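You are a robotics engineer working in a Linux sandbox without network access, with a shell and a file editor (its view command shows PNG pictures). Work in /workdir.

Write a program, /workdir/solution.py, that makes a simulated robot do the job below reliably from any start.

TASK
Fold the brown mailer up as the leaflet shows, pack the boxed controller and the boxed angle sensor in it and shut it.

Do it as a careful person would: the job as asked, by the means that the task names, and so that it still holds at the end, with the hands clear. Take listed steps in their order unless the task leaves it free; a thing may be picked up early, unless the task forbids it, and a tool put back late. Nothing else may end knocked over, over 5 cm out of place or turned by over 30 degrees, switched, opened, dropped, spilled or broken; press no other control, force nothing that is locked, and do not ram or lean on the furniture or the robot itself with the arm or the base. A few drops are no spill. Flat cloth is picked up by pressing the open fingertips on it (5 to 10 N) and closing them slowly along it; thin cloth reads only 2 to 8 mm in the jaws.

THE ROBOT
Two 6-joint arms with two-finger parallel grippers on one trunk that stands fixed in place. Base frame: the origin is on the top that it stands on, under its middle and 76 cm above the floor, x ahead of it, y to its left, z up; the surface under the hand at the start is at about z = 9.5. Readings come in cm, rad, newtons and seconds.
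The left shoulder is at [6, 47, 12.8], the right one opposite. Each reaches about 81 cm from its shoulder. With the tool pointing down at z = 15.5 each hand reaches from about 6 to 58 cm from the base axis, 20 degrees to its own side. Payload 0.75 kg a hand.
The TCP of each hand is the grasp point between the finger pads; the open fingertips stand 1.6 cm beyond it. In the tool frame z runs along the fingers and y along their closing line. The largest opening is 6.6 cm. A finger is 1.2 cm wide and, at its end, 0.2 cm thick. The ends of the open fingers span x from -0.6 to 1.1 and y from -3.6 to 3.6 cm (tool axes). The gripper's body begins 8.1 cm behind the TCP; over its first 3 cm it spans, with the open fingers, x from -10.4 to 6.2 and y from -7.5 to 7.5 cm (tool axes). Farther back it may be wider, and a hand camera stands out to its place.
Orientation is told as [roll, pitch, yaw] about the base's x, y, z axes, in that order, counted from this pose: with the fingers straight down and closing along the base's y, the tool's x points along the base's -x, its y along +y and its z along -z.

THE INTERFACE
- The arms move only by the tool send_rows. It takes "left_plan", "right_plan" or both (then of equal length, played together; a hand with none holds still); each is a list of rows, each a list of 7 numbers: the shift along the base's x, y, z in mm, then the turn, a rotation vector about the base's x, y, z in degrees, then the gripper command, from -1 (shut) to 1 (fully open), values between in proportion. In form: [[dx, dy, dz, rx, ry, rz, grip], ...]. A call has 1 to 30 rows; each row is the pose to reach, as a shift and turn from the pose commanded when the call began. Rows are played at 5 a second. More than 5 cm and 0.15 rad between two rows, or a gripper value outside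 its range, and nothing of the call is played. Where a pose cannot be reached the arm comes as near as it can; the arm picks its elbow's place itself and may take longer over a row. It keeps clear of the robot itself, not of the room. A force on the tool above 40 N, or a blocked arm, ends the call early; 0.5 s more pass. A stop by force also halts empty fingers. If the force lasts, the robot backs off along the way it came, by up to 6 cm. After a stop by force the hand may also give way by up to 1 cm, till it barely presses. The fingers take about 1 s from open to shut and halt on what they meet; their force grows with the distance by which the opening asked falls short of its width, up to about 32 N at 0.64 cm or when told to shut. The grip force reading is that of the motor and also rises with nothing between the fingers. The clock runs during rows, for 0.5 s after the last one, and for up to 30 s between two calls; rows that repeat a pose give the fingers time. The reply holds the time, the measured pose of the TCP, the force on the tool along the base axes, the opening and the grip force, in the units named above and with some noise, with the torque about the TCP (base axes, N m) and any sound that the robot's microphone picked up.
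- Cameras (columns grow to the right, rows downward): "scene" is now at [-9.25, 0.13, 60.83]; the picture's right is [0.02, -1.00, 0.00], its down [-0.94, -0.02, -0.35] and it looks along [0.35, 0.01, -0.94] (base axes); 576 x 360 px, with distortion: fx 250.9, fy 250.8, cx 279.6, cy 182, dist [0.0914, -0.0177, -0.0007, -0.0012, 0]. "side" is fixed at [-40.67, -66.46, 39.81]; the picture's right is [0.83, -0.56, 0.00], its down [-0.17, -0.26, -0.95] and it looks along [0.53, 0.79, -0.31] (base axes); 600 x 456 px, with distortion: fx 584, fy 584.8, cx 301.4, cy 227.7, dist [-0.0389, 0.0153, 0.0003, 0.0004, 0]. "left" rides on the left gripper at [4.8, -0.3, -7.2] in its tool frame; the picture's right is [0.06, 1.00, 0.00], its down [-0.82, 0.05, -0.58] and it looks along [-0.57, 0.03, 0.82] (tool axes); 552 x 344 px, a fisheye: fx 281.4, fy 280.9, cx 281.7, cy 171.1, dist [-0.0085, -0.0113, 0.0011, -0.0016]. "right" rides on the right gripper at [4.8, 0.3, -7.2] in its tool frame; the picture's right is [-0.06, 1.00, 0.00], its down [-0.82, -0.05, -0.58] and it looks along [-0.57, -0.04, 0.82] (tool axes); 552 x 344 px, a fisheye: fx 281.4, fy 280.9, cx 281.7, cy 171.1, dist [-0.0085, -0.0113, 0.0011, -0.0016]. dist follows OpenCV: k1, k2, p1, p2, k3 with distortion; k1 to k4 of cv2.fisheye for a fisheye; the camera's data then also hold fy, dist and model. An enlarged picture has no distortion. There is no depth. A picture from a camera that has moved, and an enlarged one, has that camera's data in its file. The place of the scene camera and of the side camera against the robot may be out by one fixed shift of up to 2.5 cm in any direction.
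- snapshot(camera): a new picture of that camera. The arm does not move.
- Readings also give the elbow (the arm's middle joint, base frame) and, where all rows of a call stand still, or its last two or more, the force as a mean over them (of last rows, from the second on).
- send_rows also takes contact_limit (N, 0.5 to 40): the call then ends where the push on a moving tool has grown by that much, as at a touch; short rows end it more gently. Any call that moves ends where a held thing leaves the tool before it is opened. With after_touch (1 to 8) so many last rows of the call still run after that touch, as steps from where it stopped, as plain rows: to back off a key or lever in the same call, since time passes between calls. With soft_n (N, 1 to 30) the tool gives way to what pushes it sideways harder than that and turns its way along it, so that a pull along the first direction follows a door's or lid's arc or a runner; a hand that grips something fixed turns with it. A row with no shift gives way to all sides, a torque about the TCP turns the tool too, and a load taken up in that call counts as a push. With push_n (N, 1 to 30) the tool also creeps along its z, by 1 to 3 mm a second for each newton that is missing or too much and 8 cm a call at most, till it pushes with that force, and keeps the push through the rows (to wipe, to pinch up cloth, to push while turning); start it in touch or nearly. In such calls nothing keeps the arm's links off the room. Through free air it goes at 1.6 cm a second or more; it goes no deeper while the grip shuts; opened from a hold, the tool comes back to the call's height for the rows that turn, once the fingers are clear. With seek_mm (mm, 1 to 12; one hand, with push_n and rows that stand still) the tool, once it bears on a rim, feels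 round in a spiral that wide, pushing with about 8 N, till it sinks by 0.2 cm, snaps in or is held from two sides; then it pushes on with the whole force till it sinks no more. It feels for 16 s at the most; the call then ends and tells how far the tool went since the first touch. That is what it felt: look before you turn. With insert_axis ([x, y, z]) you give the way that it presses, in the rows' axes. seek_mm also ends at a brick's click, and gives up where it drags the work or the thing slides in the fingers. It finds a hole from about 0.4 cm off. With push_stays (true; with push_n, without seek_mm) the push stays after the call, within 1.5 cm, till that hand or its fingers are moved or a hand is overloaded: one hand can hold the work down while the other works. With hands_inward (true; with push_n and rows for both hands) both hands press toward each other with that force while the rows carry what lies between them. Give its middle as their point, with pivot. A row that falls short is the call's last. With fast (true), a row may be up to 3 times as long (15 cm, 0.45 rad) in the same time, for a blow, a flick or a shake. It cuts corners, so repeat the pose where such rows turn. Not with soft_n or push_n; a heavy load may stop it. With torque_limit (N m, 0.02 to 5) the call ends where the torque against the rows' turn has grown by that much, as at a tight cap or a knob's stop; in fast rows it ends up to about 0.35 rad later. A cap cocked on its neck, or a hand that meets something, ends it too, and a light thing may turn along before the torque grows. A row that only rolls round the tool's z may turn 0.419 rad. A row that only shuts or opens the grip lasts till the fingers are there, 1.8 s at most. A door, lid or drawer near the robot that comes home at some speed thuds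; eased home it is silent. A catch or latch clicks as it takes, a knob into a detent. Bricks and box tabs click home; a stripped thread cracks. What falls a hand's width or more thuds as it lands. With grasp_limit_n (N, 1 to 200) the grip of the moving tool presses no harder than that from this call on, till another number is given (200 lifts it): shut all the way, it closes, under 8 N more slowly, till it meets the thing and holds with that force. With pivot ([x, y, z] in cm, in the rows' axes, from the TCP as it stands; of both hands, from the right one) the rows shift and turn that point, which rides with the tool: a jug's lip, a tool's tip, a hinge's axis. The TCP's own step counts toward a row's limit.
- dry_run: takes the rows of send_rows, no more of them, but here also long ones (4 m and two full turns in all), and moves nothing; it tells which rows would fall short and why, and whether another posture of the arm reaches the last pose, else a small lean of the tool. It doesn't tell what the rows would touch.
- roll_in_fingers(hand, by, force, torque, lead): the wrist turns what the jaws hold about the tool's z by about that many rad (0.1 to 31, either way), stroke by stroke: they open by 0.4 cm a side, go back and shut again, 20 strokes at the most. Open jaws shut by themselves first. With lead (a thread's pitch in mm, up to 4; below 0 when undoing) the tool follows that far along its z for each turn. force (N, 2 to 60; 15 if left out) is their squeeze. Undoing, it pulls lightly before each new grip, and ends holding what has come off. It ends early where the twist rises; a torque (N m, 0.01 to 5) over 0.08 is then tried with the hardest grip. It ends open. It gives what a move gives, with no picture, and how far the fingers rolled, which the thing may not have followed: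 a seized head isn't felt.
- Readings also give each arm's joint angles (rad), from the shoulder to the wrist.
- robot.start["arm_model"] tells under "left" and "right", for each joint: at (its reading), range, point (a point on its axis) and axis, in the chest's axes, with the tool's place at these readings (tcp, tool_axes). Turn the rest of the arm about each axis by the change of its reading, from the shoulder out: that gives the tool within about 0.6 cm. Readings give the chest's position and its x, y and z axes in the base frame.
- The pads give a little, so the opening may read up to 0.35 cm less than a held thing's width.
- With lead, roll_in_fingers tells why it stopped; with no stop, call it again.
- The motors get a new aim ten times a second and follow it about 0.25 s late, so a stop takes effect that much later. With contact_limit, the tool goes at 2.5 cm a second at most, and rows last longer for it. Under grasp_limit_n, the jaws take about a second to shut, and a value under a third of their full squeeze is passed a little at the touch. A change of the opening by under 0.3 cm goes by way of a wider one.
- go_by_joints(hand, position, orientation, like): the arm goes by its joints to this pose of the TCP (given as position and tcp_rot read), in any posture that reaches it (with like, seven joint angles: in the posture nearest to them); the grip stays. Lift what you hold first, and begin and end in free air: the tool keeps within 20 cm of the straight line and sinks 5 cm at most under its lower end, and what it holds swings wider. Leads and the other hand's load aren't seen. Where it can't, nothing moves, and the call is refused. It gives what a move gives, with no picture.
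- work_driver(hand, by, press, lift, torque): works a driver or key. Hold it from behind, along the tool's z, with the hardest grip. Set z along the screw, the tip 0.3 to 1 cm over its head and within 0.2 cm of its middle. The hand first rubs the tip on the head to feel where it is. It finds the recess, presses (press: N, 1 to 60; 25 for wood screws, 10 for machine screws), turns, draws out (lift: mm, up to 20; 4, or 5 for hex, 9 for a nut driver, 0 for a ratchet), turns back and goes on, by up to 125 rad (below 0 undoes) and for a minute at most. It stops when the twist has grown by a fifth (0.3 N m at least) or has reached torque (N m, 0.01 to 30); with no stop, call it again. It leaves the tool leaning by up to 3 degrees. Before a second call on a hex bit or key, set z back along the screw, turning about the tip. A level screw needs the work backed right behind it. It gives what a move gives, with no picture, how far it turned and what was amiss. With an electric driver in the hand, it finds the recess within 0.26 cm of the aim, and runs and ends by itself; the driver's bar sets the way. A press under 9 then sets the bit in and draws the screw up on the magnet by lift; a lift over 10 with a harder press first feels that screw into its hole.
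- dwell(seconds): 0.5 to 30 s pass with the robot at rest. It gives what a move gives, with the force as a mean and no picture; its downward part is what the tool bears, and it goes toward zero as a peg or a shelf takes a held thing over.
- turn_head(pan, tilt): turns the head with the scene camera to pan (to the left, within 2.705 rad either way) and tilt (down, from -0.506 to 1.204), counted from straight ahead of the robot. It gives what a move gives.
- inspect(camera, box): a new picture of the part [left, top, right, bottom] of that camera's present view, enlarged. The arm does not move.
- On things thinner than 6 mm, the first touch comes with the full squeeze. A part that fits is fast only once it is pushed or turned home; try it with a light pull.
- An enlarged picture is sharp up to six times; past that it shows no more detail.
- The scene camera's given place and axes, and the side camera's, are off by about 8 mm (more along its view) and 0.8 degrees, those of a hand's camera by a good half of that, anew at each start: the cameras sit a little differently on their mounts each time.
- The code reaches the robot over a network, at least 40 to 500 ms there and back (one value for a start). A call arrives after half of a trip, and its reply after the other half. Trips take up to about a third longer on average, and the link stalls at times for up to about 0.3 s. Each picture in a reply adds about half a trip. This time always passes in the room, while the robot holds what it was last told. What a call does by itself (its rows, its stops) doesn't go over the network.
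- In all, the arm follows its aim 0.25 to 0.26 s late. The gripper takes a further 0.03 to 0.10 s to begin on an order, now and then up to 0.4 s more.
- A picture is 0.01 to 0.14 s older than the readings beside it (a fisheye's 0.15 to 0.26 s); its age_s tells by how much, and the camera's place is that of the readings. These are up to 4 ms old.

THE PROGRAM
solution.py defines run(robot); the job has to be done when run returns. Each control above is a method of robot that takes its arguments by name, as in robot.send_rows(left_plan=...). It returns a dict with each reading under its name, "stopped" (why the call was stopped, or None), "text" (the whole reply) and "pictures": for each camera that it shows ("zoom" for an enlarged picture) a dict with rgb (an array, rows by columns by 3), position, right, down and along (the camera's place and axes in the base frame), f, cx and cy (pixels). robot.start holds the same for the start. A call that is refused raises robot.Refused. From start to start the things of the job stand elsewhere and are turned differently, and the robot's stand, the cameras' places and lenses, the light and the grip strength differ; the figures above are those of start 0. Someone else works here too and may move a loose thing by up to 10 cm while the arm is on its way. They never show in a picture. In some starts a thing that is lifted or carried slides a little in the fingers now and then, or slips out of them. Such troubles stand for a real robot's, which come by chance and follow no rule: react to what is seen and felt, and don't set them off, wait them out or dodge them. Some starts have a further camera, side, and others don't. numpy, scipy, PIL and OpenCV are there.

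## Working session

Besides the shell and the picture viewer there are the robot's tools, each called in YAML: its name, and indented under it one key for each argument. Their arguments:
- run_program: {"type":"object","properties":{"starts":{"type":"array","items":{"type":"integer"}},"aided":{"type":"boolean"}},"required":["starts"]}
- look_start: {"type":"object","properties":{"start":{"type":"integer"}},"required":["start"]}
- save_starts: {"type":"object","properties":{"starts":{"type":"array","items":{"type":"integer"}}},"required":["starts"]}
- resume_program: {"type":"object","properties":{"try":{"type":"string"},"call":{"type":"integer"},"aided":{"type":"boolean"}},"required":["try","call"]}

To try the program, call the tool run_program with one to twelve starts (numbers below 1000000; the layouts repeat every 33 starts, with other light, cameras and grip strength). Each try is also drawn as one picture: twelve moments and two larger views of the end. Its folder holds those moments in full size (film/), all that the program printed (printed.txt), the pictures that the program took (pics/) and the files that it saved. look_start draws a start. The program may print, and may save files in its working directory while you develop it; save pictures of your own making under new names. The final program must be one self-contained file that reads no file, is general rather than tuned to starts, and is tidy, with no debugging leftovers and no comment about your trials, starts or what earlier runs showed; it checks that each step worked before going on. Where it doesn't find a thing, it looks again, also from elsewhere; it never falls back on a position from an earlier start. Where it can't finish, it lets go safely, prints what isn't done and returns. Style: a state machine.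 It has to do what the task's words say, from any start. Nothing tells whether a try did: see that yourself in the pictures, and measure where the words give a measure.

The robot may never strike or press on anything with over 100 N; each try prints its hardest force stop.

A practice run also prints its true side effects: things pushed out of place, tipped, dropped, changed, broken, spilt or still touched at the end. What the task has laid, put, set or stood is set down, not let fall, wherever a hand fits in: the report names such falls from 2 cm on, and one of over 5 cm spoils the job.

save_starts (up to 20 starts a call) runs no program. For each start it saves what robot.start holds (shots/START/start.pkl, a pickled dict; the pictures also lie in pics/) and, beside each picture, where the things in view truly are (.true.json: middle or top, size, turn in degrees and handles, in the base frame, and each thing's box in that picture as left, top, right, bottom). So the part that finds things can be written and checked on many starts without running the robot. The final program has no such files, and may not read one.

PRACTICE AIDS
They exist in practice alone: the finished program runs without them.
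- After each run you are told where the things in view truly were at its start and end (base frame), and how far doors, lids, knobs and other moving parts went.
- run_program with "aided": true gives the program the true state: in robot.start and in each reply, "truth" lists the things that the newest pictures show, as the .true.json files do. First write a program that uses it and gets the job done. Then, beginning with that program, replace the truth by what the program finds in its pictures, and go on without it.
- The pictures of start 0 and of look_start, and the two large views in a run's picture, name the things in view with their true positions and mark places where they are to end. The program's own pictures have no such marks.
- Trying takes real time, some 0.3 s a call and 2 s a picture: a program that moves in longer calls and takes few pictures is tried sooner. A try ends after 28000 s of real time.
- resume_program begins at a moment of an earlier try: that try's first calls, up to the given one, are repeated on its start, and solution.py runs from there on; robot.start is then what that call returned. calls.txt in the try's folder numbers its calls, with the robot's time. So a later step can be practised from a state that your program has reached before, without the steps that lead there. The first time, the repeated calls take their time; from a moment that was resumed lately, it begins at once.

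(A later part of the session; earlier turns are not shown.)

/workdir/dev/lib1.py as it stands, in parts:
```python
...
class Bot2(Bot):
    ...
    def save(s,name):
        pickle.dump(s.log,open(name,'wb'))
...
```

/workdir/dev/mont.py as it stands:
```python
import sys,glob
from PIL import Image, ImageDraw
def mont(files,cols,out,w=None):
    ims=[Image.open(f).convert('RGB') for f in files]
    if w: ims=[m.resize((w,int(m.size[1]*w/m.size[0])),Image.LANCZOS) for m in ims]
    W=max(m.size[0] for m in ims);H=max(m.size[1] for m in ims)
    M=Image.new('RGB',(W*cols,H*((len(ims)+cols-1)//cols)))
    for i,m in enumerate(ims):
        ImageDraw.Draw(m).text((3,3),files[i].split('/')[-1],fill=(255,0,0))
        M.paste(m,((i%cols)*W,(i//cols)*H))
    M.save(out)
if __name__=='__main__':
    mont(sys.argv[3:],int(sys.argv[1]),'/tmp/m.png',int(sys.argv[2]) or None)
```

```bash
cd /workdir && cat src/f_pack.py src/d_boxes.py
```

```text
    # ---- packing

    def turn_to_pack(self):
        """Brings the open mailer to where the right hand can reach into it."""
        self.bring(('tuck flap', 0, -1), (12, 17, 152), (12, 17, 20), PACKING, lift=0.4)
        return 'place' if self.load else 'take_stock'

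    def take_stock(self):
        """Sees that what was packed lies inside, and that the first parcel is clear of the second one's berth."""
        if len(self.unpacked) == len(PARCELS):
            return 'pick'
        self.park('right')
        self.look()
        packed = {name: self.find_inside(name) for name in PARCELS if name not in self.unpacked}
        self.unpacked = [name for name in PARCELS
                         if name not in packed or (not packed[name] and self.find_outside(name))]
        if not self.unpacked:
            return 'hold_tuck'
        first = packed.get('controller')
        in_the_way = first and ((first.corners - self.mailer.origin) @ self.mailer.axes[:, 0]).min() < -0.5
        return 'make_room' if in_the_way and self.may_try('spread', 2) else 'pick'

    def find_inside(self, name):
        """A parcel as the head sees it on the floor of the mailer, or None."""
        view = self.eyes.close(np.array([self.mailer.at(u, v) for u in (-9, 9) for v in (-6, 6)]))
        parcel = find_parcel(name, view, self.mailer.at(0, 0, CARD / 2), 5, self.mailer)
        return parcel if parcel and self.mailer.encloses(parcel.top) else None

    def find_outside(self, name):
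        """A parcel as the head sees it on the table: on the right, or else beside the mailer."""
        view = self.eyes.wide()
        parcel = (find_parcel(name, view, vec(6, -16, TRAY), 19)
                  or find_parcel(name, view, vec(10, 10, 0), 13, self.mailer))
        return parcel if parcel and not self.mailer.encloses(parcel.top) else None

    def relay(self, goal):
        """Takes the right hand to a pose by way of the open space between post and shelf, where it does its turning."""
        def at_hub(pose):
            swivel = heading(HUB - SHOULDER['right']) - heading(pose.tip - SHOULDER['right'])
            return Pose(HUB, turn(swivel * Z) @ pose.axes, goal.opening)

        for pose in (at_hub(self.hands['right'].aim), at_hub(goal), goal):
            self.hands.travel(right=pose)

    def grasp(self, parcel, bulk, lean=0):
        """The pose that holds a parcel by its long sides, with the hand's bulk toward the end nearer to `bulk`."""
        end = parcel.axes[:, 0] * np.sign(parcel.axes[:, 0] @ bulk)
        tip = parcel.top + (parcel.size[0] / 2 - 2.6) * end - 0.95 * Z
        pose = Pose(tip, tool_axes(slant(heading(-end), 4), end), OPEN)
        overlap = (pose.tip + FINGER_RIM @ pose.axes.T)[:, 0].max() - (SHELF[1] - 0.8)
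        return pose.turned(turn((np.clip(7 * overlap, 0, 11) * -np.sign(end[1]) or lean) * end), tip)

    def room(self, parcel, pose):
        """How far the right hand keeps from things on the shelf, the post, its own base and its roll's limit."""
        joints = self.hands['right'].joints_for(pose)
        if joints is None:
            return -np.inf
        rim, shelf = (pose.tip + HAND_RIM @ pose.axes.T)[:, :2], np.clip(parcel.corners[:, 0].max() + 4, *SHELF)
        return min(shelf + 2 - rim[:, 0].max(),
                   np.linalg.norm(rim, axis=1).min() - 3.8,
                   np.linalg.norm(rim - SHOULDER['right'][:2], axis=1).min() - 6.5,
                   40 * (JOINT_HIGH[5] - 0.04 - abs(joints[5])))

    def hover(self, parcel):
        """Looks at a parcel from close above; gives it as seen there, and the roomiest grasp that the arm can reach."""
        ways = [(sign * parcel.axes[:, 0], lean) for sign in (1, -1) for lean in (0, 7, -7, 12, -12)]
        rooms = [2.5 * np.tanh(self.room(parcel, self.grasp(parcel, *way)) / 2.5) - abs(way[1]) / 3.5 for way in ways]
        SAY('  room', np.array(rooms))
        side = seen = None
        for bulk, lean in (ways[i] for i in np.argsort(rooms)[::-1]):
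            grip = self.grasp(parcel, bulk, lean)
            if self.room(parcel, grip) < -1.5:
                continue
            if side is None or side @ bulk < 0:
                side = bulk
                self.relay(grip.shifted(-4 * bulk).at_height(12.5 if parcel.top[0] > 12 else 9))
                seen = find_parcel(parcel.name, self.eyes.from_hand('right'), parcel.top * [1, 1, 0] + TRAY * Z, 4)
                if not seen or np.linalg.norm(seen.top - parcel.top) > 2.5:
                    raise Failed(f'the boxed {parcel.name} is not where it was')
            grip = self.grasp(seen, bulk, lean)
            if self.hands.reaches('right', grip.shifted(-0.2 * Z)):
                return seen, grip
        raise Failed(f'the boxed {parcel.name} lies where the hand cannot get at it')

    def seek(self, name):
        """Looks for a parcel from the hand, in several places over the right of the table."""
        for x, y, bulk in ((14, -14, 150), (14, -26, 180), (12, -22, 0), (13, -8, 60)):
            self.relay(Pose(vec(x, y, 14), tool_axes(-Z, level(bulk)), OPEN))
            parcel = find_parcel(name, self.eyes.from_hand('right'), vec(x, y, TRAY) + 8 * level(bulk), 14)
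            if parcel:
                return parcel
        raise Failed(f'the boxed {name} is not to be found')

    def pick(self):
        """Finds the next parcel, grips it and lifts it."""
        name, arm = self.unpacked[0], self.hands['right']
        parcel = self.find_outside(name)
        if not parcel and self.find_inside(name):
            self.unpacked.remove(name)
            return 'take_stock'
        seen, grip = self.hover(parcel or self.seek(name))
        self.hands.move(hold=1, right=[grip.back(9), grip.back(2.4)])
        self.hands.move(speed=0.6, free=False, hold=2, right=grip)
        SHOW('down', 'right')
        if arm.pose.tip[2] > grip.tip[2] + 0.6:
            raise Failed(f'the fingers came down on the boxed {name}')
        self.hands.move(free=False, hold=2, right=[grip.opened(seen.size[1] - 0.2), grip.opened(seen.size[1] - 1)])
        SHOW('gripped', 'right')
        self.load = Parcel(name, (seen.top - arm.pose.tip) @ arm.pose.axes * [1, 0, 1], arm.pose.axes.T @ seen.axes)
        self.check_load()
        self.hands.holder, self.source = 'right', grip
        self.hands.move(speed=1.5, free=False, right=arm.aim.back(9))
        return 'place'

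    def has_load(self):
        return abs(self.hands['right'].width - self.load.size[1] + 0.1) < 0.45

    def check_load(self):
        if not self.has_load():
            raise Failed(f'the right hand has not got the boxed {self.load.name}')

    def loaded(self, pose):
        """The parcel in the right hand, with that hand at this pose."""
        return Parcel(self.load.name, pose.tip + pose.axes @ self.load.top, pose.axes @ self.load.axes)

    def weigh_up_load(self):
        """Sees how the parcel now sits between the fingers."""
        self.check_load()
        pose, view = self.hands['right'].pose, self.eyes.from_hand('right')
        found = self.loaded(pose)
        seatings = [found.moved(depth * Z).moved(rotation_vector=tilt * Y)
                    for depth in (-0.8, -0.4, 0, 0.4) for tilt in range(-24, 25, 6)]
        score, found = best_match(seatings, view, (2, 0.1), 0.1)
        SAY('  load', round(float(score), 2), (found.top - self.loaded(pose).top) @ found.axes, turn_vector(self.loaded(pose).axes.T @ found.axes))
        if score > 0.3:
            self.load = Parcel(found.name, (found.top - pose.tip) @ pose.axes, pose.axes.T @ found.axes)

    def inside(self, u, v, w, opening):
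        """The right hand in the mailer, its jaws closing across it, leaning so as to clear both lid and front wall."""
        lean = np.interp(v, (-2, 0.5), (3, 17))
        axes = tool_axes(slant(self.mailer.yaw + 90, lean), self.mailer.along(0, -1))
        return Pose(self.mailer.at(u, v, w), axes, opening)

    def set_down(self, pose):
        """Lowers the parcel till it bears, with the hand at about this pose, and lets go of it."""
        arm = self.hands['right']
        pose = pose.opened(arm.aim.opening)
        lowering = [pose.shifted(height * Z) for height in (5, 1, 0.5, 0, -0.5)]
        self.hands.move(speed=0.8, free=False, hold=1, right=lowering)
        SHOW('set down', 'right')
        self.check_load()
        if arm.pose.tip[2] > pose.tip[2] + 1.2:
            raise Failed(f'the boxed {self.load.name} came down on something')
        free = pose.at_height(arm.pose.tip[2]).opened(self.load.size[1] + 0.45)
        self.load = self.hands.holder = None
        self.hands.move(free=False, hold=2, right=[free.opened(pose.opening), free])
        clear = self.within_reach('right', free.shifted(8.5 * Z))
        self.hands.move(speed=1.5, free=False, right=[free.shifted(2 * Z), clear])

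    def place(self):
        """Carries the held parcel to its berth in the mailer and sets it down."""
        name, arm = self.load.name, self.hands['right']
        u, squeeze = BERTHS[name], arm.aim.opening

        def down():
            pose = self.inside(u, -1, 1.15, squeeze)
            middle = (self.loaded(pose).corners.mean(0) - self.mailer.origin) @ self.mailer.axes
            return self.inside(u, np.clip(-0.7 - middle[1], -2, 0.8), 1.15, squeeze)

        self.relay(self.within_reach('right', down().shifted(9.5 * Z)))
        self.look()
        self.weigh_up_load()
        self.hands.move(hold=1, right=self.within_reach('right', down().shifted(8.5 * Z)))
        self.set_down(down())
        self.unpacked.remove(name)
        return 'take_stock'

    def make_room(self):
        """Spreads the fingers between the first parcel and the far side wall, which shoves that parcel aside."""
        def low(opening):
            return self.inside(-2.7, 0.9, 1.0, opening)

        self.relay(self.within_reach('right', low(0.2).shifted(8 * Z)))
        self.look()
        self.hands.move(hold=1, right=self.within_reach('right', low(0.2).shifted(7 * Z)))
        self.hands.move(speed=1, free=False, right=low(0.2))
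        self.hands.move(free=False, hold=1, right=[low(opening) for opening in np.linspace(0.7, 4.2, 8)])
        SHOW('spread', 'right')
        self.hands.move(speed=1.5, free=False, right=[low(3.3), self.within_reach('right', low(3.3).shifted(9 * Z))])
        return 'take_stock'
# ---------------------------------------------------------------- the boxed parts

PARCELS = {'controller': vec(7.8, 5.6, 2.0), 'angle sensor': vec(6.2, 4.0, 1.9)}
BAND = 0.17
TRAY = 0.4


class Parcel:
    """A boxed part: the middle of its top, and its axes (along, across, up). A white band runs along its top."""

    def __init__(self, name, top, axes):
        self.name, self.size, self.top, self.axes = name, PARCELS[name], top, axes

    def moved(self, shift=(0, 0, 0), rotation_vector=(0, 0, 0)):
        return Parcel(self.name, self.top + self.axes @ shift, self.axes @ turn(rotation_vector))

    @property
    def corners(self):
        cube = np.array([(a, b, c) for a in (-0.5, 0.5) for b in (-0.5, 0.5) for c in (-1, 0)])
        return self.top + cube * self.size @ self.axes.T

    def match(self, view, reach, pitch, mailer=None):
        """Shifts the parcel within the plane of its top to where a view best shows its colour and its edges.

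        Gives a score from 0 to 1 and the shifted parcel. What is out of sight counts for little."""
        length, width = np.round(self.size[:2] / pitch).astype(int)
        band, spare = round(BAND * width), np.round(np.broadcast_to(reach, 2) / pitch).astype(int)
        along, across = (pitch * (np.arange(n + 2 * k + 1) - n / 2 - k) for n, k in zip((length, width), spare))
        points = self.top + np.dstack(np.meshgrid(along, across)) @ self.axes[:, :2].T
        pixels = view.project(points)
        logs = cv2.remap(view.logs, pixels.astype(np.float32), None, cv2.INTER_LINEAR) - view.cast
        red, green, blue = np.moveaxis(logs, 2, 0)
        blueness, yellowness = blue - red, green - blue - 2 * abs(red - green)
        colour = np.clip(((blueness if self.name == 'controller' else yellowness) - 0.1) / 0.3, 0, 1)
        sides, ends = (np.tanh(np.linalg.norm(np.gradient(logs, axis=axis), axis=2) / 0.25) for axis in (0, 1))
        shown = view.inside(pixels)
        if mailer:
            shown &= first_hit(stacked_frames(mailer), view.position, points.reshape(-1, 3)).reshape(shown.shape) > 0.98

        def mean(values, rows, columns):
            sums = cv2.integral(np.dstack([values * shown + 0.1 * ~shown, shown + 0.25 * ~shown]))
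            top, bottom = (slice(i, i + 2 * spare[1] + 1) for i in (rows[0], rows[1] + 1))
            left, right = (slice(i, i + 2 * spare[0] + 1) for i in (columns[0], columns[1] + 1))
            sums = sums[bottom, right] - sums[top, right] - sums[bottom, left] + sums[top, left]
            return sums[..., 0] / sums[..., 1]

        edges = sum(mean(sides, (row, row), (0, length)) for row in (0, band, width))
        edges += sum(mean(ends, (0, width), (column, column)) for column in (0, length))
        filled = mean(colour, (band, width), (0, length)) - 0.5 * mean(colour, (0, band), (0, length))
        scores = edges / 5 * np.sqrt(np.clip(filled, 0, 1))
        row, column = np.unravel_index(scores.argmax(), scores.shape)
        return scores.max(), self.moved(pitch * vec(column - spare[0], row - spare[1], 0))


def best_match(parcels, *how):
    return max((parcel.match(*how) for parcel in parcels), key=lambda result: result[0])


def find_parcel(name, view, near, reach, mailer=None):
    """The parcel of that name, lying flat on the level of `near` and within `reach` of it; None if it is not seen."""
    found = Parcel(name, near + PARCELS[name][2] * Z, np.eye(3))
    passes = (range(0, 360, 8), reach, 0.3), (np.r_[-8:9:2, 172:189:2], 1.8, 0.15), (range(-2, 3), 0.4, 0.1)
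    for angles, reach, pitch in passes:
        turned = [found.moved(rotation_vector=angle * Z) for angle in angles]
        score, found = best_match(turned, view, reach, pitch, mailer)
    SAY('  parcel', name, found.top, round(heading(found.axes[:, 0]), 1), round(float(score), 2))
    return found if score > 0.3 else None
```

```bash
cd /workdir && python3 - <<'E'
import glob
from PIL import Image, ImageDraw
ims=[]
for s in range(223,235):
    f=sorted(glob.glob(f'runs/104_start{s}/film/11_*.png'))[-1]
    m=Image.open(f).convert('RGB'); m=m.resize((480,int(m.size[1]*480/m.size[0])),Image.LANCZOS)
    ImageDraw.Draw(m).text((3,3),str(s),fill=(255,0,0)); ims.append(m)
W,H=ims[0].size
M=Image.new('RGB',(W*4,H*3))
for i,m in enumerate(ims): M.paste(m,((i%4)*W,(i//4)*H))
M.save('/tmp/m.png')
E
grep -n "left the tool" runs/104_start223/calls.txt runs/104_start231/calls.txt; head -5 runs/104_start223/calls.txt
```

```text
1 0.8 s go_by_joints
2 1.7 s go_by_joints
3 2.9 s send_rows
4 5.6 s send_rows
5 7.0 s turn_head
```

View /tmp/m.png

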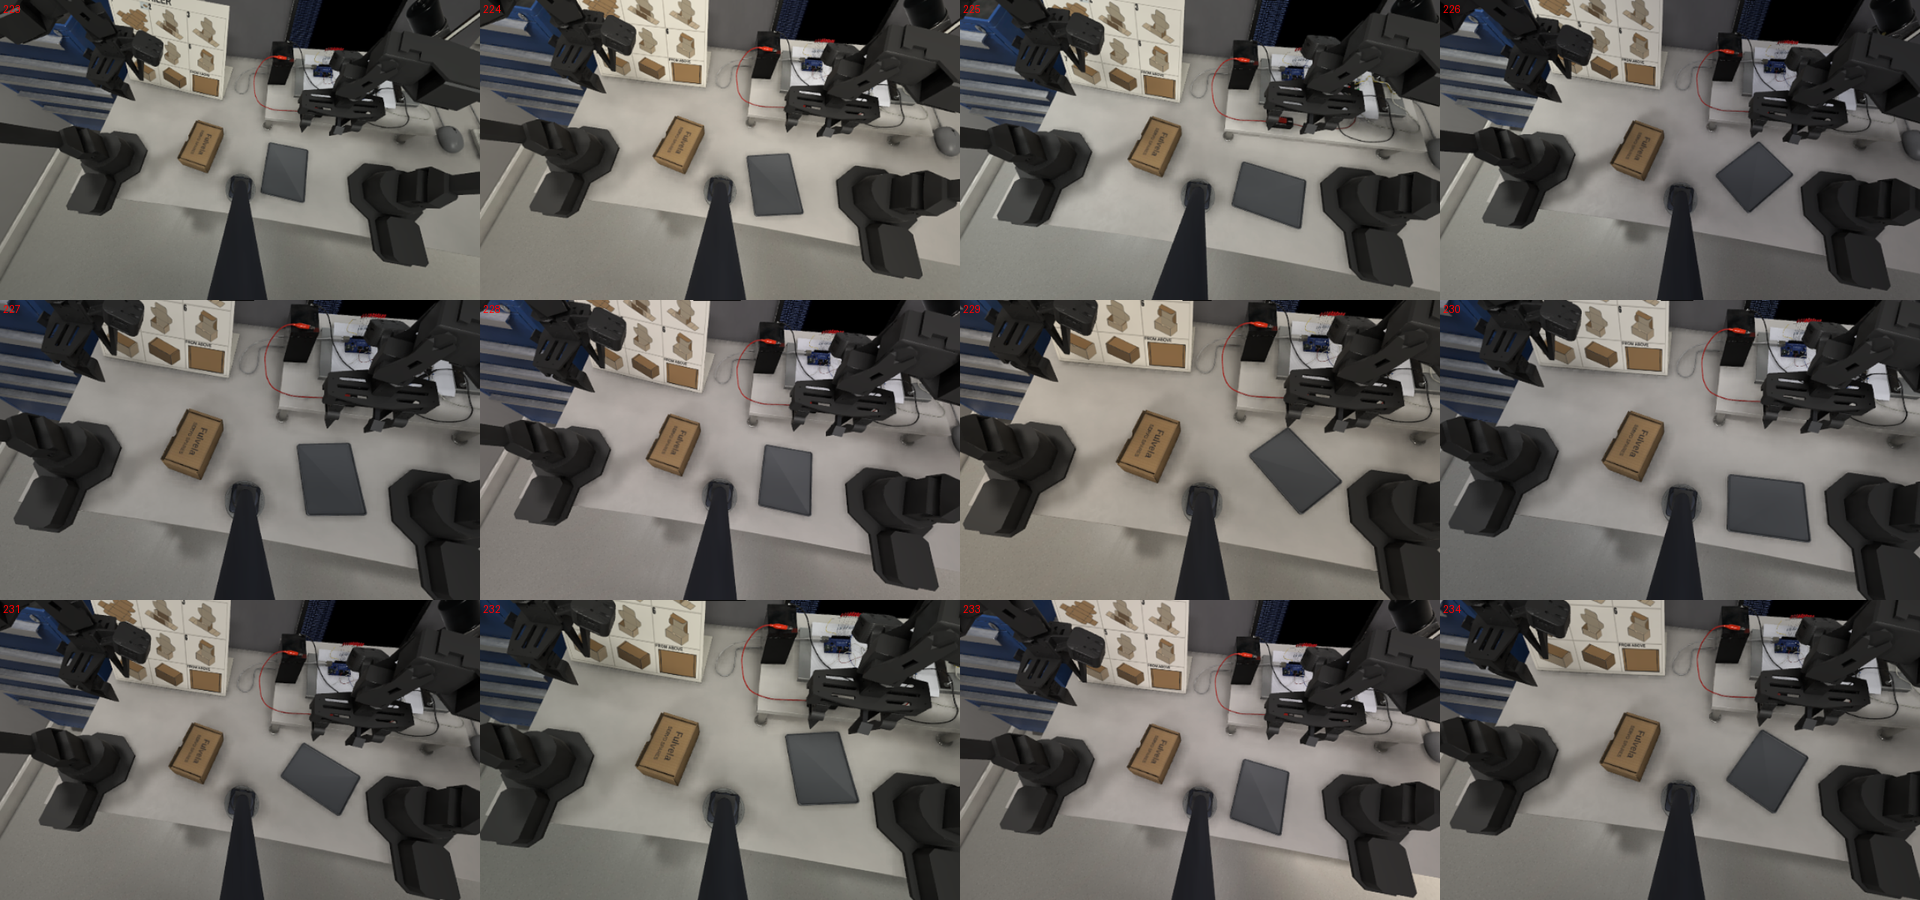

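View /workdir/runs/104_start223/film.png

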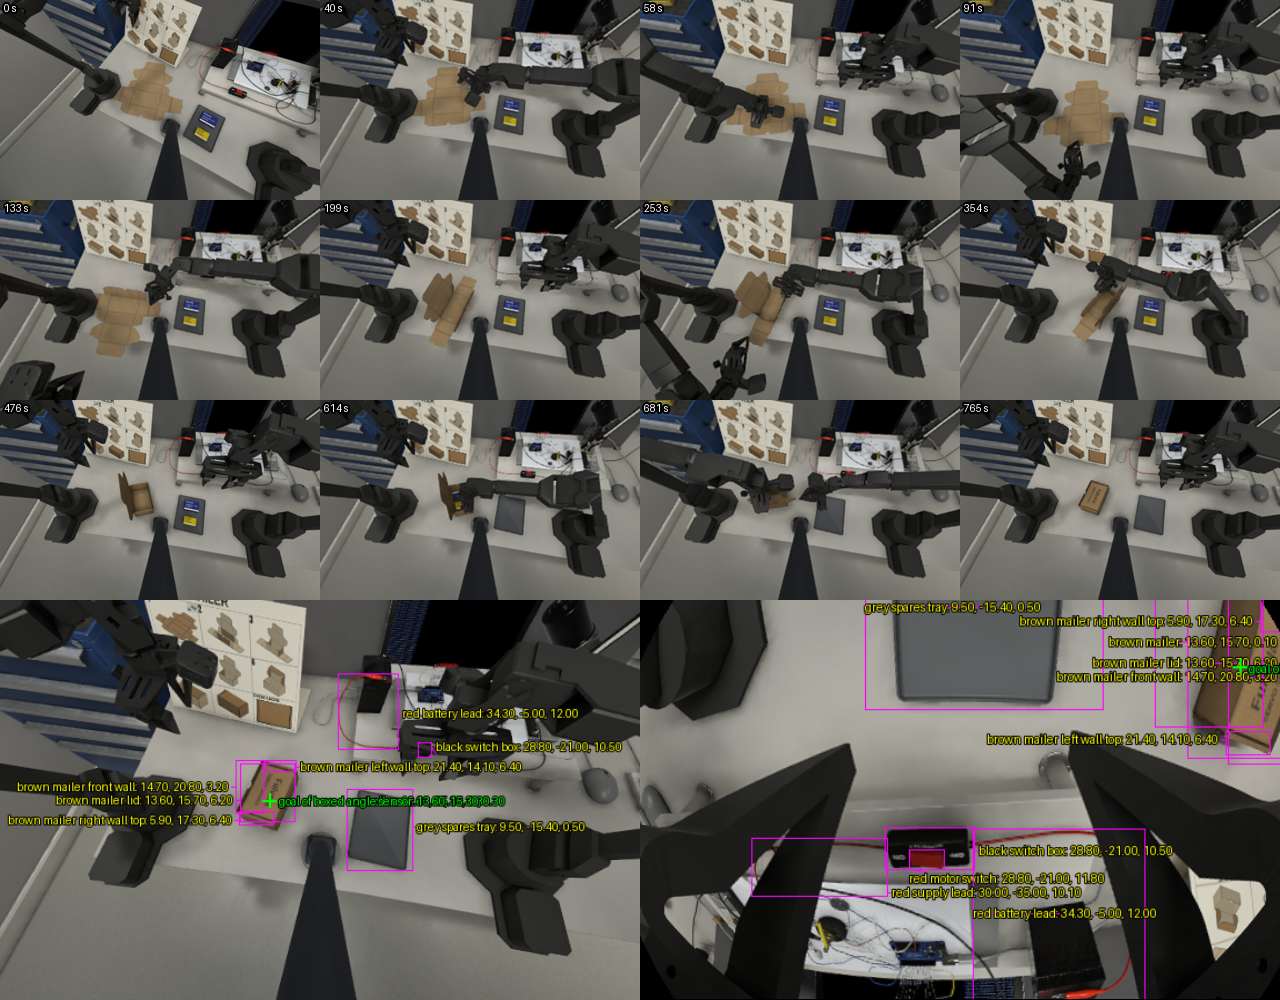

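```bash
cd /workdir && for s in 223 227 229 231; do echo == $s; ls runs/104_start$s/pics | grep png | wc -l; ls runs/104_start$s/pics | grep png | awk -F_ '$1>200' | tr '\n' ' ' | cut -c1-1800; echo; done; sed -n 240,340p runs/104_start223/calls.txt | tr '\n' ';'
```

```text
== 223
91
201_zoom.png 204_zoom.png 214_zoom.png 217_zoom.png 223_zoom.png 231_left.png 232_zoom.png 237_left.png 238_zoom.png 251_left.png 252_zoom.png 274_zoom.png 277_zoom.png 287_zoom.png 288_scene.png 292_right.png 305_zoom.png 306_scene.png 310_right.png 319_zoom.png 320_right.png 328_zoom.png 329_zoom.png 333_zoom.png 340_zoom.png 341_zoom.png 342_scene.png 346_right.png 362_zoom.png 365_zoom.png 366_zoom.png 367_scene.png 371_right.png 381_zoom.png 382_right.png 390_zoom.png 391_zoom.png 392_zoom.png 395_zoom.png 400_zoom.png 410_right.png 411_zoom.png 417_zoom.png 427_right.png 428_zoom.png 433_zoom.png 440_zoom.png 443_zoom.png 451_zoom.png 464_right.png 465_zoom.png 

== 227
82
202_zoom.png 205_zoom.png 211_zoom.png 219_left.png 220_zoom.png 225_left.png 226_zoom.png 240_left.png 241_zoom.png 263_zoom.png 266_zoom.png 276_zoom.png 277_scene.png 281_right.png 294_zoom.png 295_scene.png 299_right.png 308_zoom.png 309_right.png 317_zoom.png 318_zoom.png 322_zoom.png 329_zoom.png 331_zoom.png 332_scene.png 336_right.png 345_zoom.png 346_right.png 354_zoom.png 355_zoom.png 356_zoom.png 359_zoom.png 364_zoom.png 374_right.png 375_zoom.png 381_zoom.png 391_right.png 392_zoom.png 397_zoom.png 404_zoom.png 407_zoom.png 415_zoom.png 428_right.png 429_zoom.png 

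== 229
80
208_left.png 209_zoom.png 214_left.png 215_zoom.png 229_left.png 230_zoom.png 252_zoom.png 256_zoom.png 266_zoom.png 267_scene.png 271_right.png 284_zoom.png 285_scene.png 289_right.png 298_zoom.png 299_right.png 307_zoom.png 308_zoom.png 312_zoom.png 320_zoom.png 321_zoom.png 322_scene.png 326_right.png 335_zoom.png 336_right.png 344_zoom.png 345_zoom.png 346_zoom.png 349_zoom.png 354_zoom.png 364_right.png 365_zoom.png 371_zoom.png 381_right.png 382_zoom.png 387_zoom.png 394_zoom.png 397_zoom.png 405_zoom.png 418_right.png 419_zoom.png 

== 231
86
202_zoom.png 206_zoom.png 211_zoom.png 219_left.png 220_zoom.png 226_left.png 227_zoom.png 232_left.png 233_zoom.png 246_left.png 247_zoom.png 270_zoom.png 273_zoom.png 283_zoom.png 284_scene.png 288_right.png 297_zoom.png 298_right.png 306_zoom.png 307_zoom.png 311_zoom.png 319_zoom.png 320_zoom.png 321_scene.png 325_right.png 341_zoom.png 345_zoom.png 346_zoom.png 347_scene.png 351_right.png 360_zoom.png 361_right.png 369_zoom.png 370_zoom.png 371_zoom.png 374_zoom.png 379_zoom.png 389_right.png 390_zoom.png 396_zoom.png 406_right.png 407_zoom.png 412_zoom.png 418_zoom.png 422_zoom.png 430_zoom.png 444_right.png 445_zoom.png 

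240 459.0 s send_rows;241 465.6 s send_rows;242 467.9 s send_rows;243 471.4 s send_rows;244 472.2 s send_rows;245 473.2 s send_rows;246 475.7 s send_rows;247 475.8 s inspect;248 476.5 s snapshot;249 478.2 s send_rows;250 480.8 s send_rows;251 481.9 s send_rows;252 482.0 s snapshot;253 482.3 s dry_run;254 484.1 s send_rows;255 486.0 s send_rows;256 486.9 s send_rows;257 487.7 s go_by_joints;258 488.6 s send_rows;259 489.6 s send_rows;260 491.3 s send_rows;261 492.3 s send_rows;262 493.3 s go_by_joints;263 494.1 s send_rows;264 496.6 s send_rows;265 496.7 s inspect;266 497.1 s snapshot;267 498.8 s send_rows;268 501.3 s send_rows;269 502.3 s send_rows;270 502.5 s snapshot;271 502.8 s dry_run;272 504.6 s send_rows;273 506.5 s send_rows;274 508.3 s send_rows;275 510.2 s send_rows;276 511.2 s send_rows;277 515.1 s send_rows;278 517.4 s send_rows;279 517.5 s inspect;280 517.8 s snapshot;281 519.0 s send_rows;282 522.5 s send_rows;283 524.1 s send_rows;284 526.2 s send_rows;285 527.3 s send_rows;286 529.6 s send_rows;287 529.8 s inspect;288 530.1 s inspect;289 532.9 s send_rows;290 535.4 s send_rows;291 537.6 s send_rows;292 537.8 s inspect;293 539.0 s send_rows;294 541.0 s send_rows;295 545.1 s send_rows;296 547.4 s send_rows;297 548.4 s send_rows;298 551.1 s send_rows;299 551.3 s inspect;300 551.6 s inspect;301 552.2 s snapshot;302 554.0 s send_rows;303 556.3 s send_rows;304 557.7 s send_rows;305 557.9 s snapshot;306 558.4 s dry_run;307 560.2 s send_rows;308 562.1 s send_rows;309 564.1 s send_rows;310 566.0 s send_rows;311 566.8 s send_rows;312 567.7 s send_rows;313 568.5 s go_by_joints;314 569.4 s send_rows;315 570.5 s send_rows;316 572.1 s send_rows;317 573.0 s send_rows;318 573.9 s go_by_joints;319 574.7 s send_rows;320 577.7 s send_rows;321 577.9 s inspect;322 578.9 s send_rows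;323 580.0 s send_rows;324 580.1 s inspect;325 580.4 s inspect;326 581.1 s snapshot;327 582.8 s send_rows;328 588.3 s send_rows;329 589.6 s send_rows;330 589.7 s snapshot;331 590.0 s dry_run;332 591.9 s send_rows;333 593.7 s send_rows;334 595.8 s send_rows;335 597.6 s send_rows;336 598.9 s send_rows;337 605.7 s send_rows;338 606.6 s send_rows;339 608.7 s send_rows;340 608.8 s inspect;
```

```bash
cd /workdir/runs && python3 ../dev/mont.py 4 460 104_start223/pics/{292_right,310_right,346_right,371_right}.png 104_start227/pics/{281_right,299_right}.png 104_start229/pics/{271_right,289_right}.png 104_start231/pics/{325_right,351_right,321_scene,347_scene}.png 104_start223/pics/{288_scene,306_scene,342_scene,367_scene}.png
```

```text
(no output)
```

View /tmp/m.png

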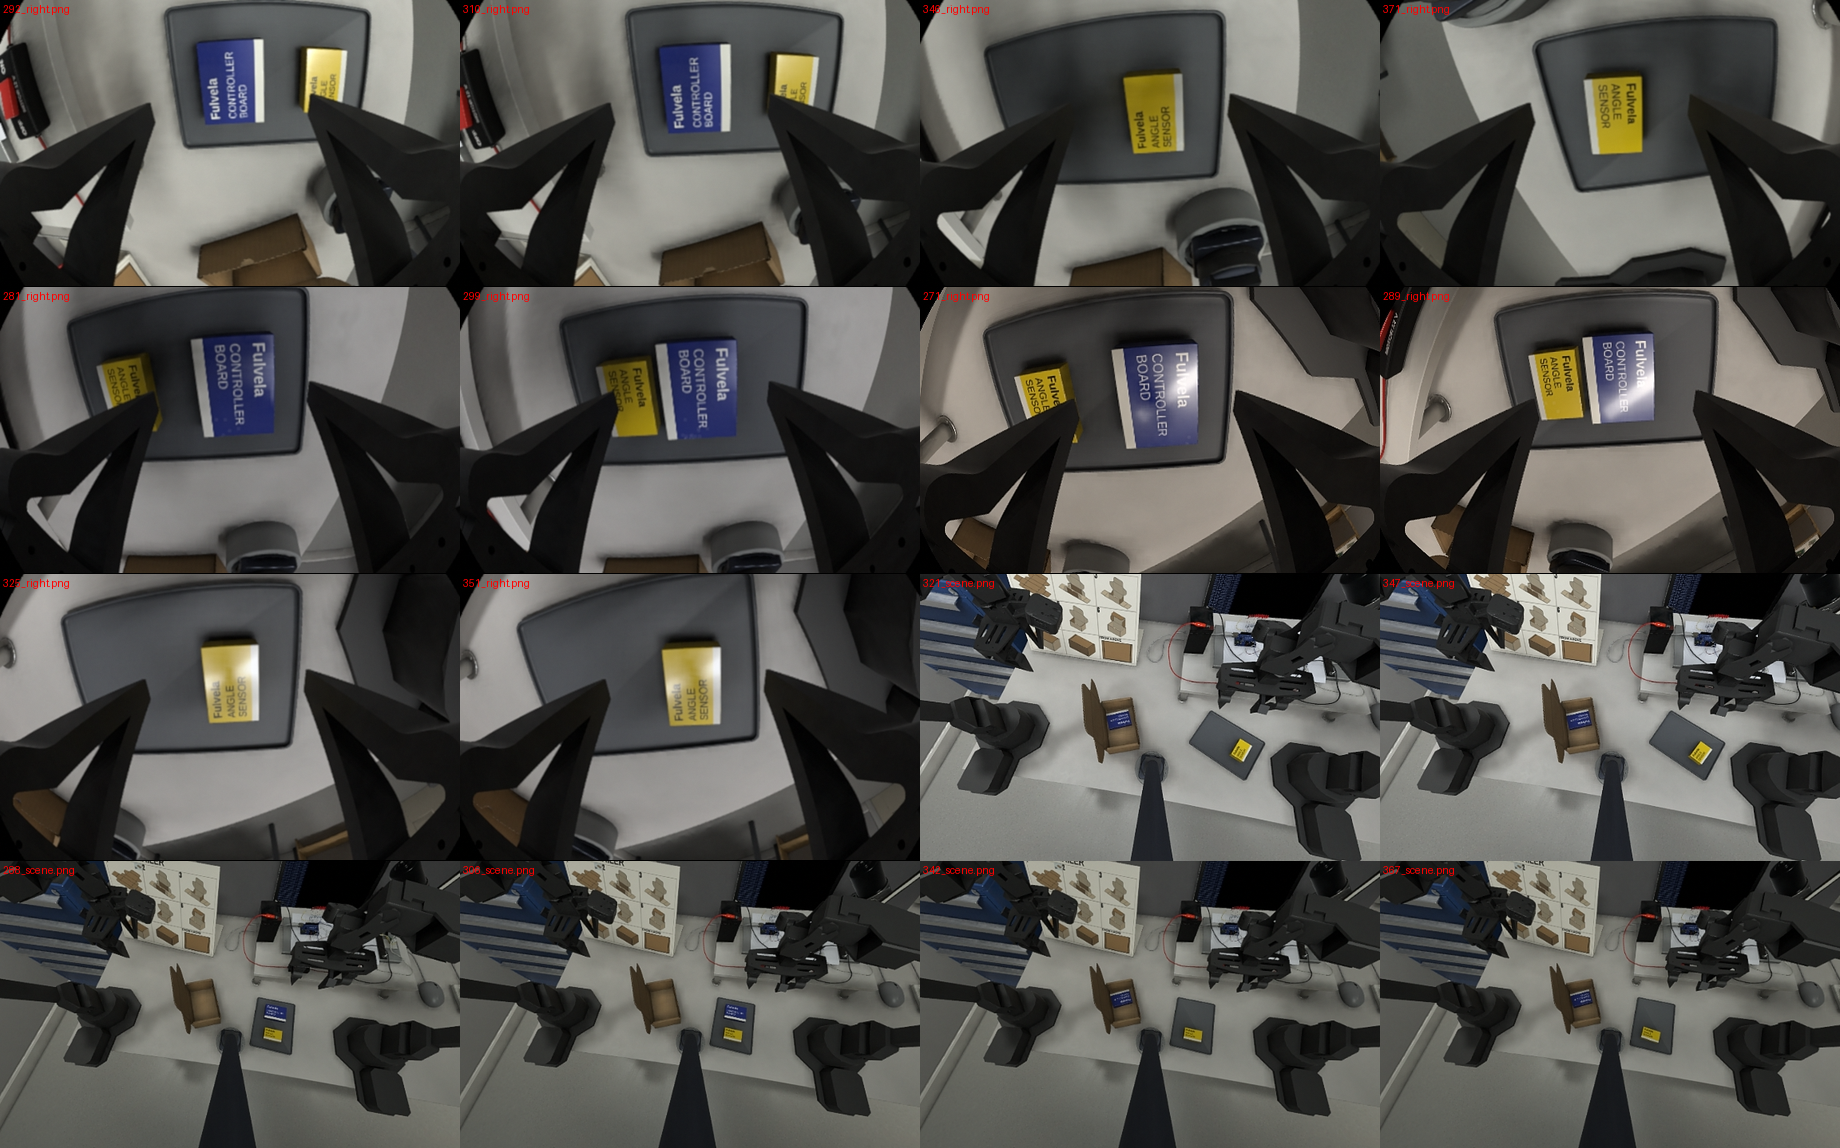

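```bash
cd /workdir && cat dev/build.py && sed -n 290,345p src/e_job.py && cat src/z_run.py
```

```text
"""build.py [final] [STOP=state] [RESUME=run] [STATE=state] [OUT=path] [X=extra file]"""
import sys,glob
def build(final=False,STOP=None,RESUME=None,STATE=None,OUT='/workdir/solution.py',X=None):
    s='\n'.join(open(f).read() for f in sorted(glob.glob('/workdir/src/*.py')))
    if final: s=''.join(l for l in s.splitlines(True) if not l.strip().startswith(('SAY(','SHOW(')))
    else: s+=open('/workdir/dev/devtail.py').read()+'STOP=%r; RESUME=%r; STATE=%r\n'%(STOP,RESUME,STATE)+(open(X).read() if X else '')
    open(OUT,'w').write(s)
if __name__=='__main__': build('final' in sys.argv,**dict(a.split('=') for a in sys.argv[1:] if '=' in a))
            station = np.r_[station, here[len(station):]]
            count = int(abs(station - here)[2:].max() / 5) + 1
            path += [lying(here + (station - here) * k / count, lift) for k in range(count + 1)]
            here = station
        self.carry(path + [lying(here, 0)])

    def bring(self, grip, *stations, lift=0.15):
        """Has the left hand put the mailer at the last station, unless it lies there already."""
        while self.hold or not self.lies_at(stations[-1]):
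            if not self.may_try('bring', 8):
                raise Failed('the mailer does not go where it is led')
            if not self.hold:
                self.take_hold('left', *grip)
            self.slide(*stations, lift=lift)
            self.let_go()
            self.park('left')
            self.look({'front wall': 12, 'back wall': 4, 'lid': 4, 'tuck flap': 4})

    def let_go(self):
        """Stops bearing down, opens the holding hand and lifts it clear."""
        hand = self.hold[0]
        arm = self.hands[hand]
        pose = self.within_reach(hand, arm.aim.shifted(max(0, arm.pose.tip[2] - arm.aim.tip[2]) * Z))
        self.hands.holder = self.hold = None
        clear = self.within_reach(hand, pose.opened(4.4).back(5.5))
        self.hands.move(free=False, **{hand: [pose, pose.opened(1.2), pose.opened(2), pose.opened(4.4), clear]})
        self.rise(hand)

    def pressing(self, hand, pose, depth):
        """The aim at which the soft arm presses straight down at this pose, giving by that much."""
        return pose.shifted(depth * (0.45 * unit((SHOULDER[hand] - pose.tip) * [1, 1, 0]) - Z))

    def press(self, hand, pose, depth):
        """Comes down on card that lies on the table until the arm gives by about that much."""
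        arm = self.hands[hand]
        self.hands.move(**{hand: pose.shifted(1.2 * Z)})
        for _ in range(4):
            self.hands.move(speed=0.5, free=False, hold=1, **{hand: pose.shifted(-depth * Z)})
            SHOW('press', hand)
            if arm.pose.tip[2] - arm.aim.tip[2] > 0.55 * depth:
                return
            pose = pose.shifted(-0.15 * Z)
        raise Failed(f'the {hand} hand felt nothing under it')

    # ---- front and back wall

    def front_grip(self):
        return -3.0 if self.mailer.yaw > -90 else 3.0

    def way_to_edge(self):
        """The shift that puts the blank's front wall over the table's edge, within the left hand's reach."""
        return vec(self.edge, 20, CARD / 2) - self.mailer.at(self.front_grip(), -6.4)

    def bring_to_edge(self):
        """Drags the blank under a fingertip until its front wall juts over the table's edge."""
        way = self.way_to_edge()

def run(robot):
    """Steps through the states of the job until it is done or given up."""
    job, state = Job(robot), 'wake'
    while state != 'done':
        state = job.step(state)
```

```bash
cd /workdir && cat src/g_shut.py; grep -n "def pressing" -A14 src/*.py
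```

```text
    # ---- shutting

    def hold_tuck(self):
        """The left hand takes the mailer by the tuck flap, at the top of the upright lid."""
        self.take_hold('left', 'tuck flap', 0, -1)
        return 'choose_wing'

    def choose_wing(self):
        """Goes on with a wing that is not folded yet, or else with the tuck flap."""
        self.side = 'right' if self.mailer.fold['right lid wing'] < 75 else 'left'
        return 'fold_wing' if self.mailer.fold[f'{self.side} lid wing'] < 75 else 'fold_tuck'

    def wing_pose(self, u, w, behind):
        """One fingertip `u` outside the lid's edge and `w` before its face, the other that far behind the lid."""
        s, axes = SIDES[self.side], self.mailer.frames()['lid'][0]
        tip = self.mailer.on('lid', s * (WING_HINGE + u), LID_HINGE + 4.4, (w - behind) / 2)
        return Pose(tip, tool_axes(axes @ vec(-s * sin(53), -cos(53), 0), Z), w + behind)

    def settle(self):
        """Lets the mailer, which can swivel in the grip, stand flat again and takes the tuck anew."""
        arm = self.hands['left']
        self.hands.holder = None
        level_with = arm.aim.shifted(max(0, arm.pose.tip[2] - arm.aim.tip[2]) * Z)
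        self.hands.move(free=False, hold=1, left=[level_with, level_with.opened(0.6), level_with.opened(1.6)])
        self.look()
        grip = self.wall_pose(self.mailer, 'tuck flap', 0, -1)
        self.hands.move(hold=2, free=False, left=[grip.opened(1.6), grip])
        self.note_hold('left', 'tuck flap')

    def fold_wing(self):
        """The left hand turns a wing to the right one, which sweeps it round and pinches its crease."""
        def sweeping(angle):
            return self.wing_pose(3.2 * cos(angle) + 0.35 * sin(angle), 3.2 * sin(angle) - 0.1 * cos(angle), 1.0)

        name = f'{self.side} lid wing'
        stations = [(11, 18, 10), (7.5, 18, -50)] if self.side == 'right' else [(10, 18, -30), (13, 18, 108)]
        self.slide(*stations, lift=0.4)
        self.settle()
        self.hands.move(speed=0.5, free=False, left=self.pressing('left', self.hands['left'].aim, 0.4))
        start = sweeping(-22)
        self.approach('right', start.back(5))
        self.hands.move(right=[start.back(5), start])
        wide = self.wing_pose(-2.3, 2.6, 0.8)
        self.hands.move(speed=0.7, free=False, right=[sweeping(angle) for angle in np.r_[-10:126:15]] + [wide])
        SHOW('swept', 'right')
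        self.hands.move(speed=0.5, free=False, hold=3, right=[self.wing_pose(-2.3, w, 0.1) for w in (1.8, 1.0, 0.25)])
        SHOW('pinched', 'right')
        easing = [self.wing_pose(-2.3, 1.0, 0.4), wide] + [sweeping(angle) for angle in (115, 95, 70)]
        self.hands.move(speed=0.7, free=False, right=easing + [sweeping(70).back(5)])
        self.mailer = self.mailer.folded({name: 95})
        self.look({name: 10, 'lid': 4, 'back wall': 4}, hands=['right'], held=True)
        self.expect(name, 75)
        self.mailer = self.mailer.folded({name: 95})
        self.park('right')
        return 'choose_wing'

    def fold_tuck(self):
        """Brings the mailer to where it is to be shut, and creases the tuck flap by turning the hand that holds it."""
        self.slide(SHUTTING, lift=0.4)
        self.settle()
        pressed = self.mailer.placed(*self.mailer.origin[:2], self.mailer.yaw, -0.4)
        angles = np.r_[self.mailer.fold['tuck flap']:96:4, 96:51:-4]
        self.carry([pressed.folded({'tuck flap': angle}) for angle in angles])
        self.let_go()
        self.look({'back wall': 4, 'lid': 6, 'tuck flap': 12})
        self.expect('tuck flap', 35)
        return 'lean_lid'

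    def lean(self):
        """How far the lid is from upright."""
        return self.mailer.fold['lid'] + self.mailer.fold['back wall'] - 90

    def leant(self, lid, tuck):
        """The mailer with its lid that far from upright and its tuck folded that far."""
        return self.mailer.folded({'lid': lid + 90 - self.mailer.fold['back wall'], 'tuck flap': tuck})

    def spanning(self, front, tilt, opening):
        """The pose with one fingertip at a point and the other toward the back wall, raised by that angle."""
        line = self.mailer.along(0, cos(tilt), sin(tilt))
        axes = tool_axes(self.mailer.along(0, sin(tilt), -cos(tilt)), self.mailer.along(-1, 0))
        return Pose(front + opening / 2 * line, axes, opening)

    def astride(self, lid, tuck, gap=0.0):
        """The hand astride the tuck's crease: one fingertip on the tuck, the other on the lid or `gap` behind it."""
        mailer, tilt = self.leant(max(lid, self.lean()), tuck), np.interp(lid, (0, 40, 60, 72), (-14, 15, 14, 10))
        front = mailer.on('tuck flap', 0, TUCK_HINGE + np.interp(lid, (57, 72), (3.5, 2.2)), -0.1)
        normal, line = mailer.frames()['lid'][0][:, 2], mailer.along(0, cos(tilt), sin(tilt))
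        span = (mailer.on('lid', 0, LID_HINGE, -0.1) - front) @ normal / (line @ normal)
        return self.spanning(front, tilt, min(OPEN, span + gap))

    def bearing(self, lid, reach, tilt):
        """The open hand with its rear fingertip on the lid, `reach` from the hinge."""
        tip = self.leant(lid, 0).on('lid', 0, LID_HINGE + reach, -0.1)
        return self.spanning(tip - OPEN * self.mailer.along(0, cos(tilt), sin(tilt)), tilt, OPEN)

    def backstop(self):
        """The right hand with its fingertips against the back wall, so that the mailer cannot slide away."""
        return Pose(self.mailer.at(0, HALF_DEPTH - 0.25, 5), tool_axes(slant(92, 41), X), SHUT)

    def back_mailer(self):
        """Sets the right hand behind the mailer."""
        self.approach('right', self.backstop().back(4))
        self.hands.move(right=[self.backstop().back(4), self.backstop().back(1.5)])
        self.hands.move(speed=0.5, free=False, right=self.backstop())

    def refold_tuck(self):
        """Pushes on the edge of a tuck that has missed the mailer, which lifts the lid and creases the tuck anew."""
        def at_edge(lid, tuck):
            edge = self.leant(lid, tuck).on('tuck flap', 0, TUCK_HINGE + TUCK)
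            axes = tool_axes(self.mailer.along(0, -sin(10), -cos(10)), self.mailer.along(-1, 0))
            return Pose(edge + self.mailer.along(0, -0.5, -1), axes, SHUT)

        path = [at_edge(*step) for step in np.linspace((self.lean(), self.mailer.fold['tuck flap']), (22, 100), 9)]
        ahead = path[0].shifted(self.mailer.along(0, -1.5))
        self.back_mailer()
        self.come_to(ahead.shifted(3 * Z))
        self.hands.move(speed=0.5, free=False, left=[ahead] + path)
        SHOW('refolded')
        self.hands.move(speed=1, free=False, left=path[:1:-1] + [ahead, ahead.shifted(4 * Z)])
        self.hands.move(right=self.backstop().back(6))
        self.rise('left')
        self.park('right')
        self.mailer = self.leant(35, 48)
        self.look({'lid': 12, 'tuck flap': 12})
        self.expect('tuck flap', 35)
        return 'lean_lid'

    def lean_lid(self):
        """The left hand leans the lid over and leads the tuck in behind the front wall, while the right backs it."""
        arm = self.hands['left']
        if self.lean() > 65:
            return 'press_lid'
        if self.lean() < 20 and not self.lies_at(SHUTTING, 3):
            return 'hold_tuck'
        if self.lean() > 20 and self.mailer.fold['tuck flap'] < 41 and self.may_try('refold', 3):
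            return 'refold_tuck'
        first = self.mailer.fold['tuck flap'] - 20
        self.approach('left', self.astride(self.lean(), first, 3))
        self.look()
        rest, start = self.lean(), self.astride(self.lean(), first, 3)
        self.hands.move(left=[start.shifted(2 * Z), start])
        steps = [(rest, tuck, gap) for tuck, gap in zip(np.linspace(first, 88, 6), np.linspace(3, 1.5, 6))]
        steps += [step for step in ((5, 90, 0.3), (20, 92, 0.1)) if step[0] > rest] + [(30, 94)]
        self.hands.move(speed=0.6, free=False, left=[self.astride(*step) for step in steps])
        self.back_mailer()
        self.mailer = self.mailer.folded({'back wall': 91})
        SHOW('backed')
        self.hands.move(speed=0.4, free=False, hold=1, left=[self.astride(*step) for step in ((36, 98), (42, 103))])
        self.mailer = self.leant(42, 105)
        self.mailer = self.look({'lid': 7, 'tuck flap': 7}, least=0.85).folded({'back wall': 91})
        lag = np.clip(arm.aim.tip - arm.pose.tip, -0.5, 0.5)
        SAY('  lag', lag)
        steps = ((48, 112), (54, 113), (60, 111), (66, 103), (72, 95))
        self.hands.move(speed=0.4, free=False, hold=1, left=[self.astride(*step).shifted(lag) for step in steps])
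        SHOW('entered')
        self.hands.move(right=self.backstop().back(6))
        steps = ((77, 5.3, 6), (81, 5.5, 2))
        self.hands.move(speed=0.3, free=False, left=[self.bearing(*step).shifted(lag) for step in steps])
        return 'press_lid'

    def press_lid(self):
        """Presses the lid flat, and looks across it from low down to see that it stays so."""
        arm, flat = self.hands['left'], self.bearing(92, 5.8, 0)
        if arm.aim.tip[2] > 20:
            self.come_to(self.bearing(min(self.lean(), 80), 5.8, 0).back(3))
        self.hands.move(speed=0.5, free=False, left=self.bearing(84, 5.7, 0))
        for depth in (0.2, 0.5, 0.8, 1.1):
            self.hands.move(speed=0.5, free=False, hold=1, left=self.pressing('left', flat, depth))
            SHOW('shut', 'left')
            if arm.force[2] > 11:
                break
        self.hands.move(speed=1, free=False, left=[flat, flat.back(6)])
        self.park('left')
        self.approach('right', LOOKOUT)
        self.hands.move(hold=1, right=LOOKOUT)
        self.mailer = self.mailer.folded({'back wall': 91, 'lid': 91, 'tuck flap': 88})
        self.look({'lid': 10, 'tuck flap': 10}, hands=['right'], least=0.75)
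        self.park('right')
        if self.lean() < 86.5:
            raise Failed('the lid does not stay shut')
        return 'done'
src/e_job.py:318:    def pressing(self, hand, pose, depth):
src/e_job.py-319-        """The aim at which the soft arm presses straight down at this pose, giving by that much."""
src/e_job.py-320-        return pose.shifted(depth * (0.45 * unit((SHOULDER[hand] - pose.tip) * [1, 1, 0]) - Z))
src/e_job.py-321-
src/e_job.py-322-    def press(self, hand, pose, depth):
src/e_job.py-323-        """Comes down on card that lies on the table until the arm gives by about that much."""
src/e_job.py-324-        arm = self.hands[hand]
src/e_job.py-325-        self.hands.move(**{hand: pose.shifted(1.2 * Z)})
src/e_job.py-326-        for _ in range(4):
src/e_job.py-327-            self.hands.move(speed=0.5, free=False, hold=1, **{hand: pose.shifted(-depth * Z)})
src/e_job.py-328-            SHOW('press', hand)
src/e_job.py-329-            if arm.pose.tip[2] - arm.aim.tip[2] > 0.55 * depth:
src/e_job.py-330-                return
src/e_job.py-331-            pose = pose.shifted(-0.15 * Z)
src/e_job.py-332-        raise Failed(f'the {hand} hand felt nothing under it')
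```

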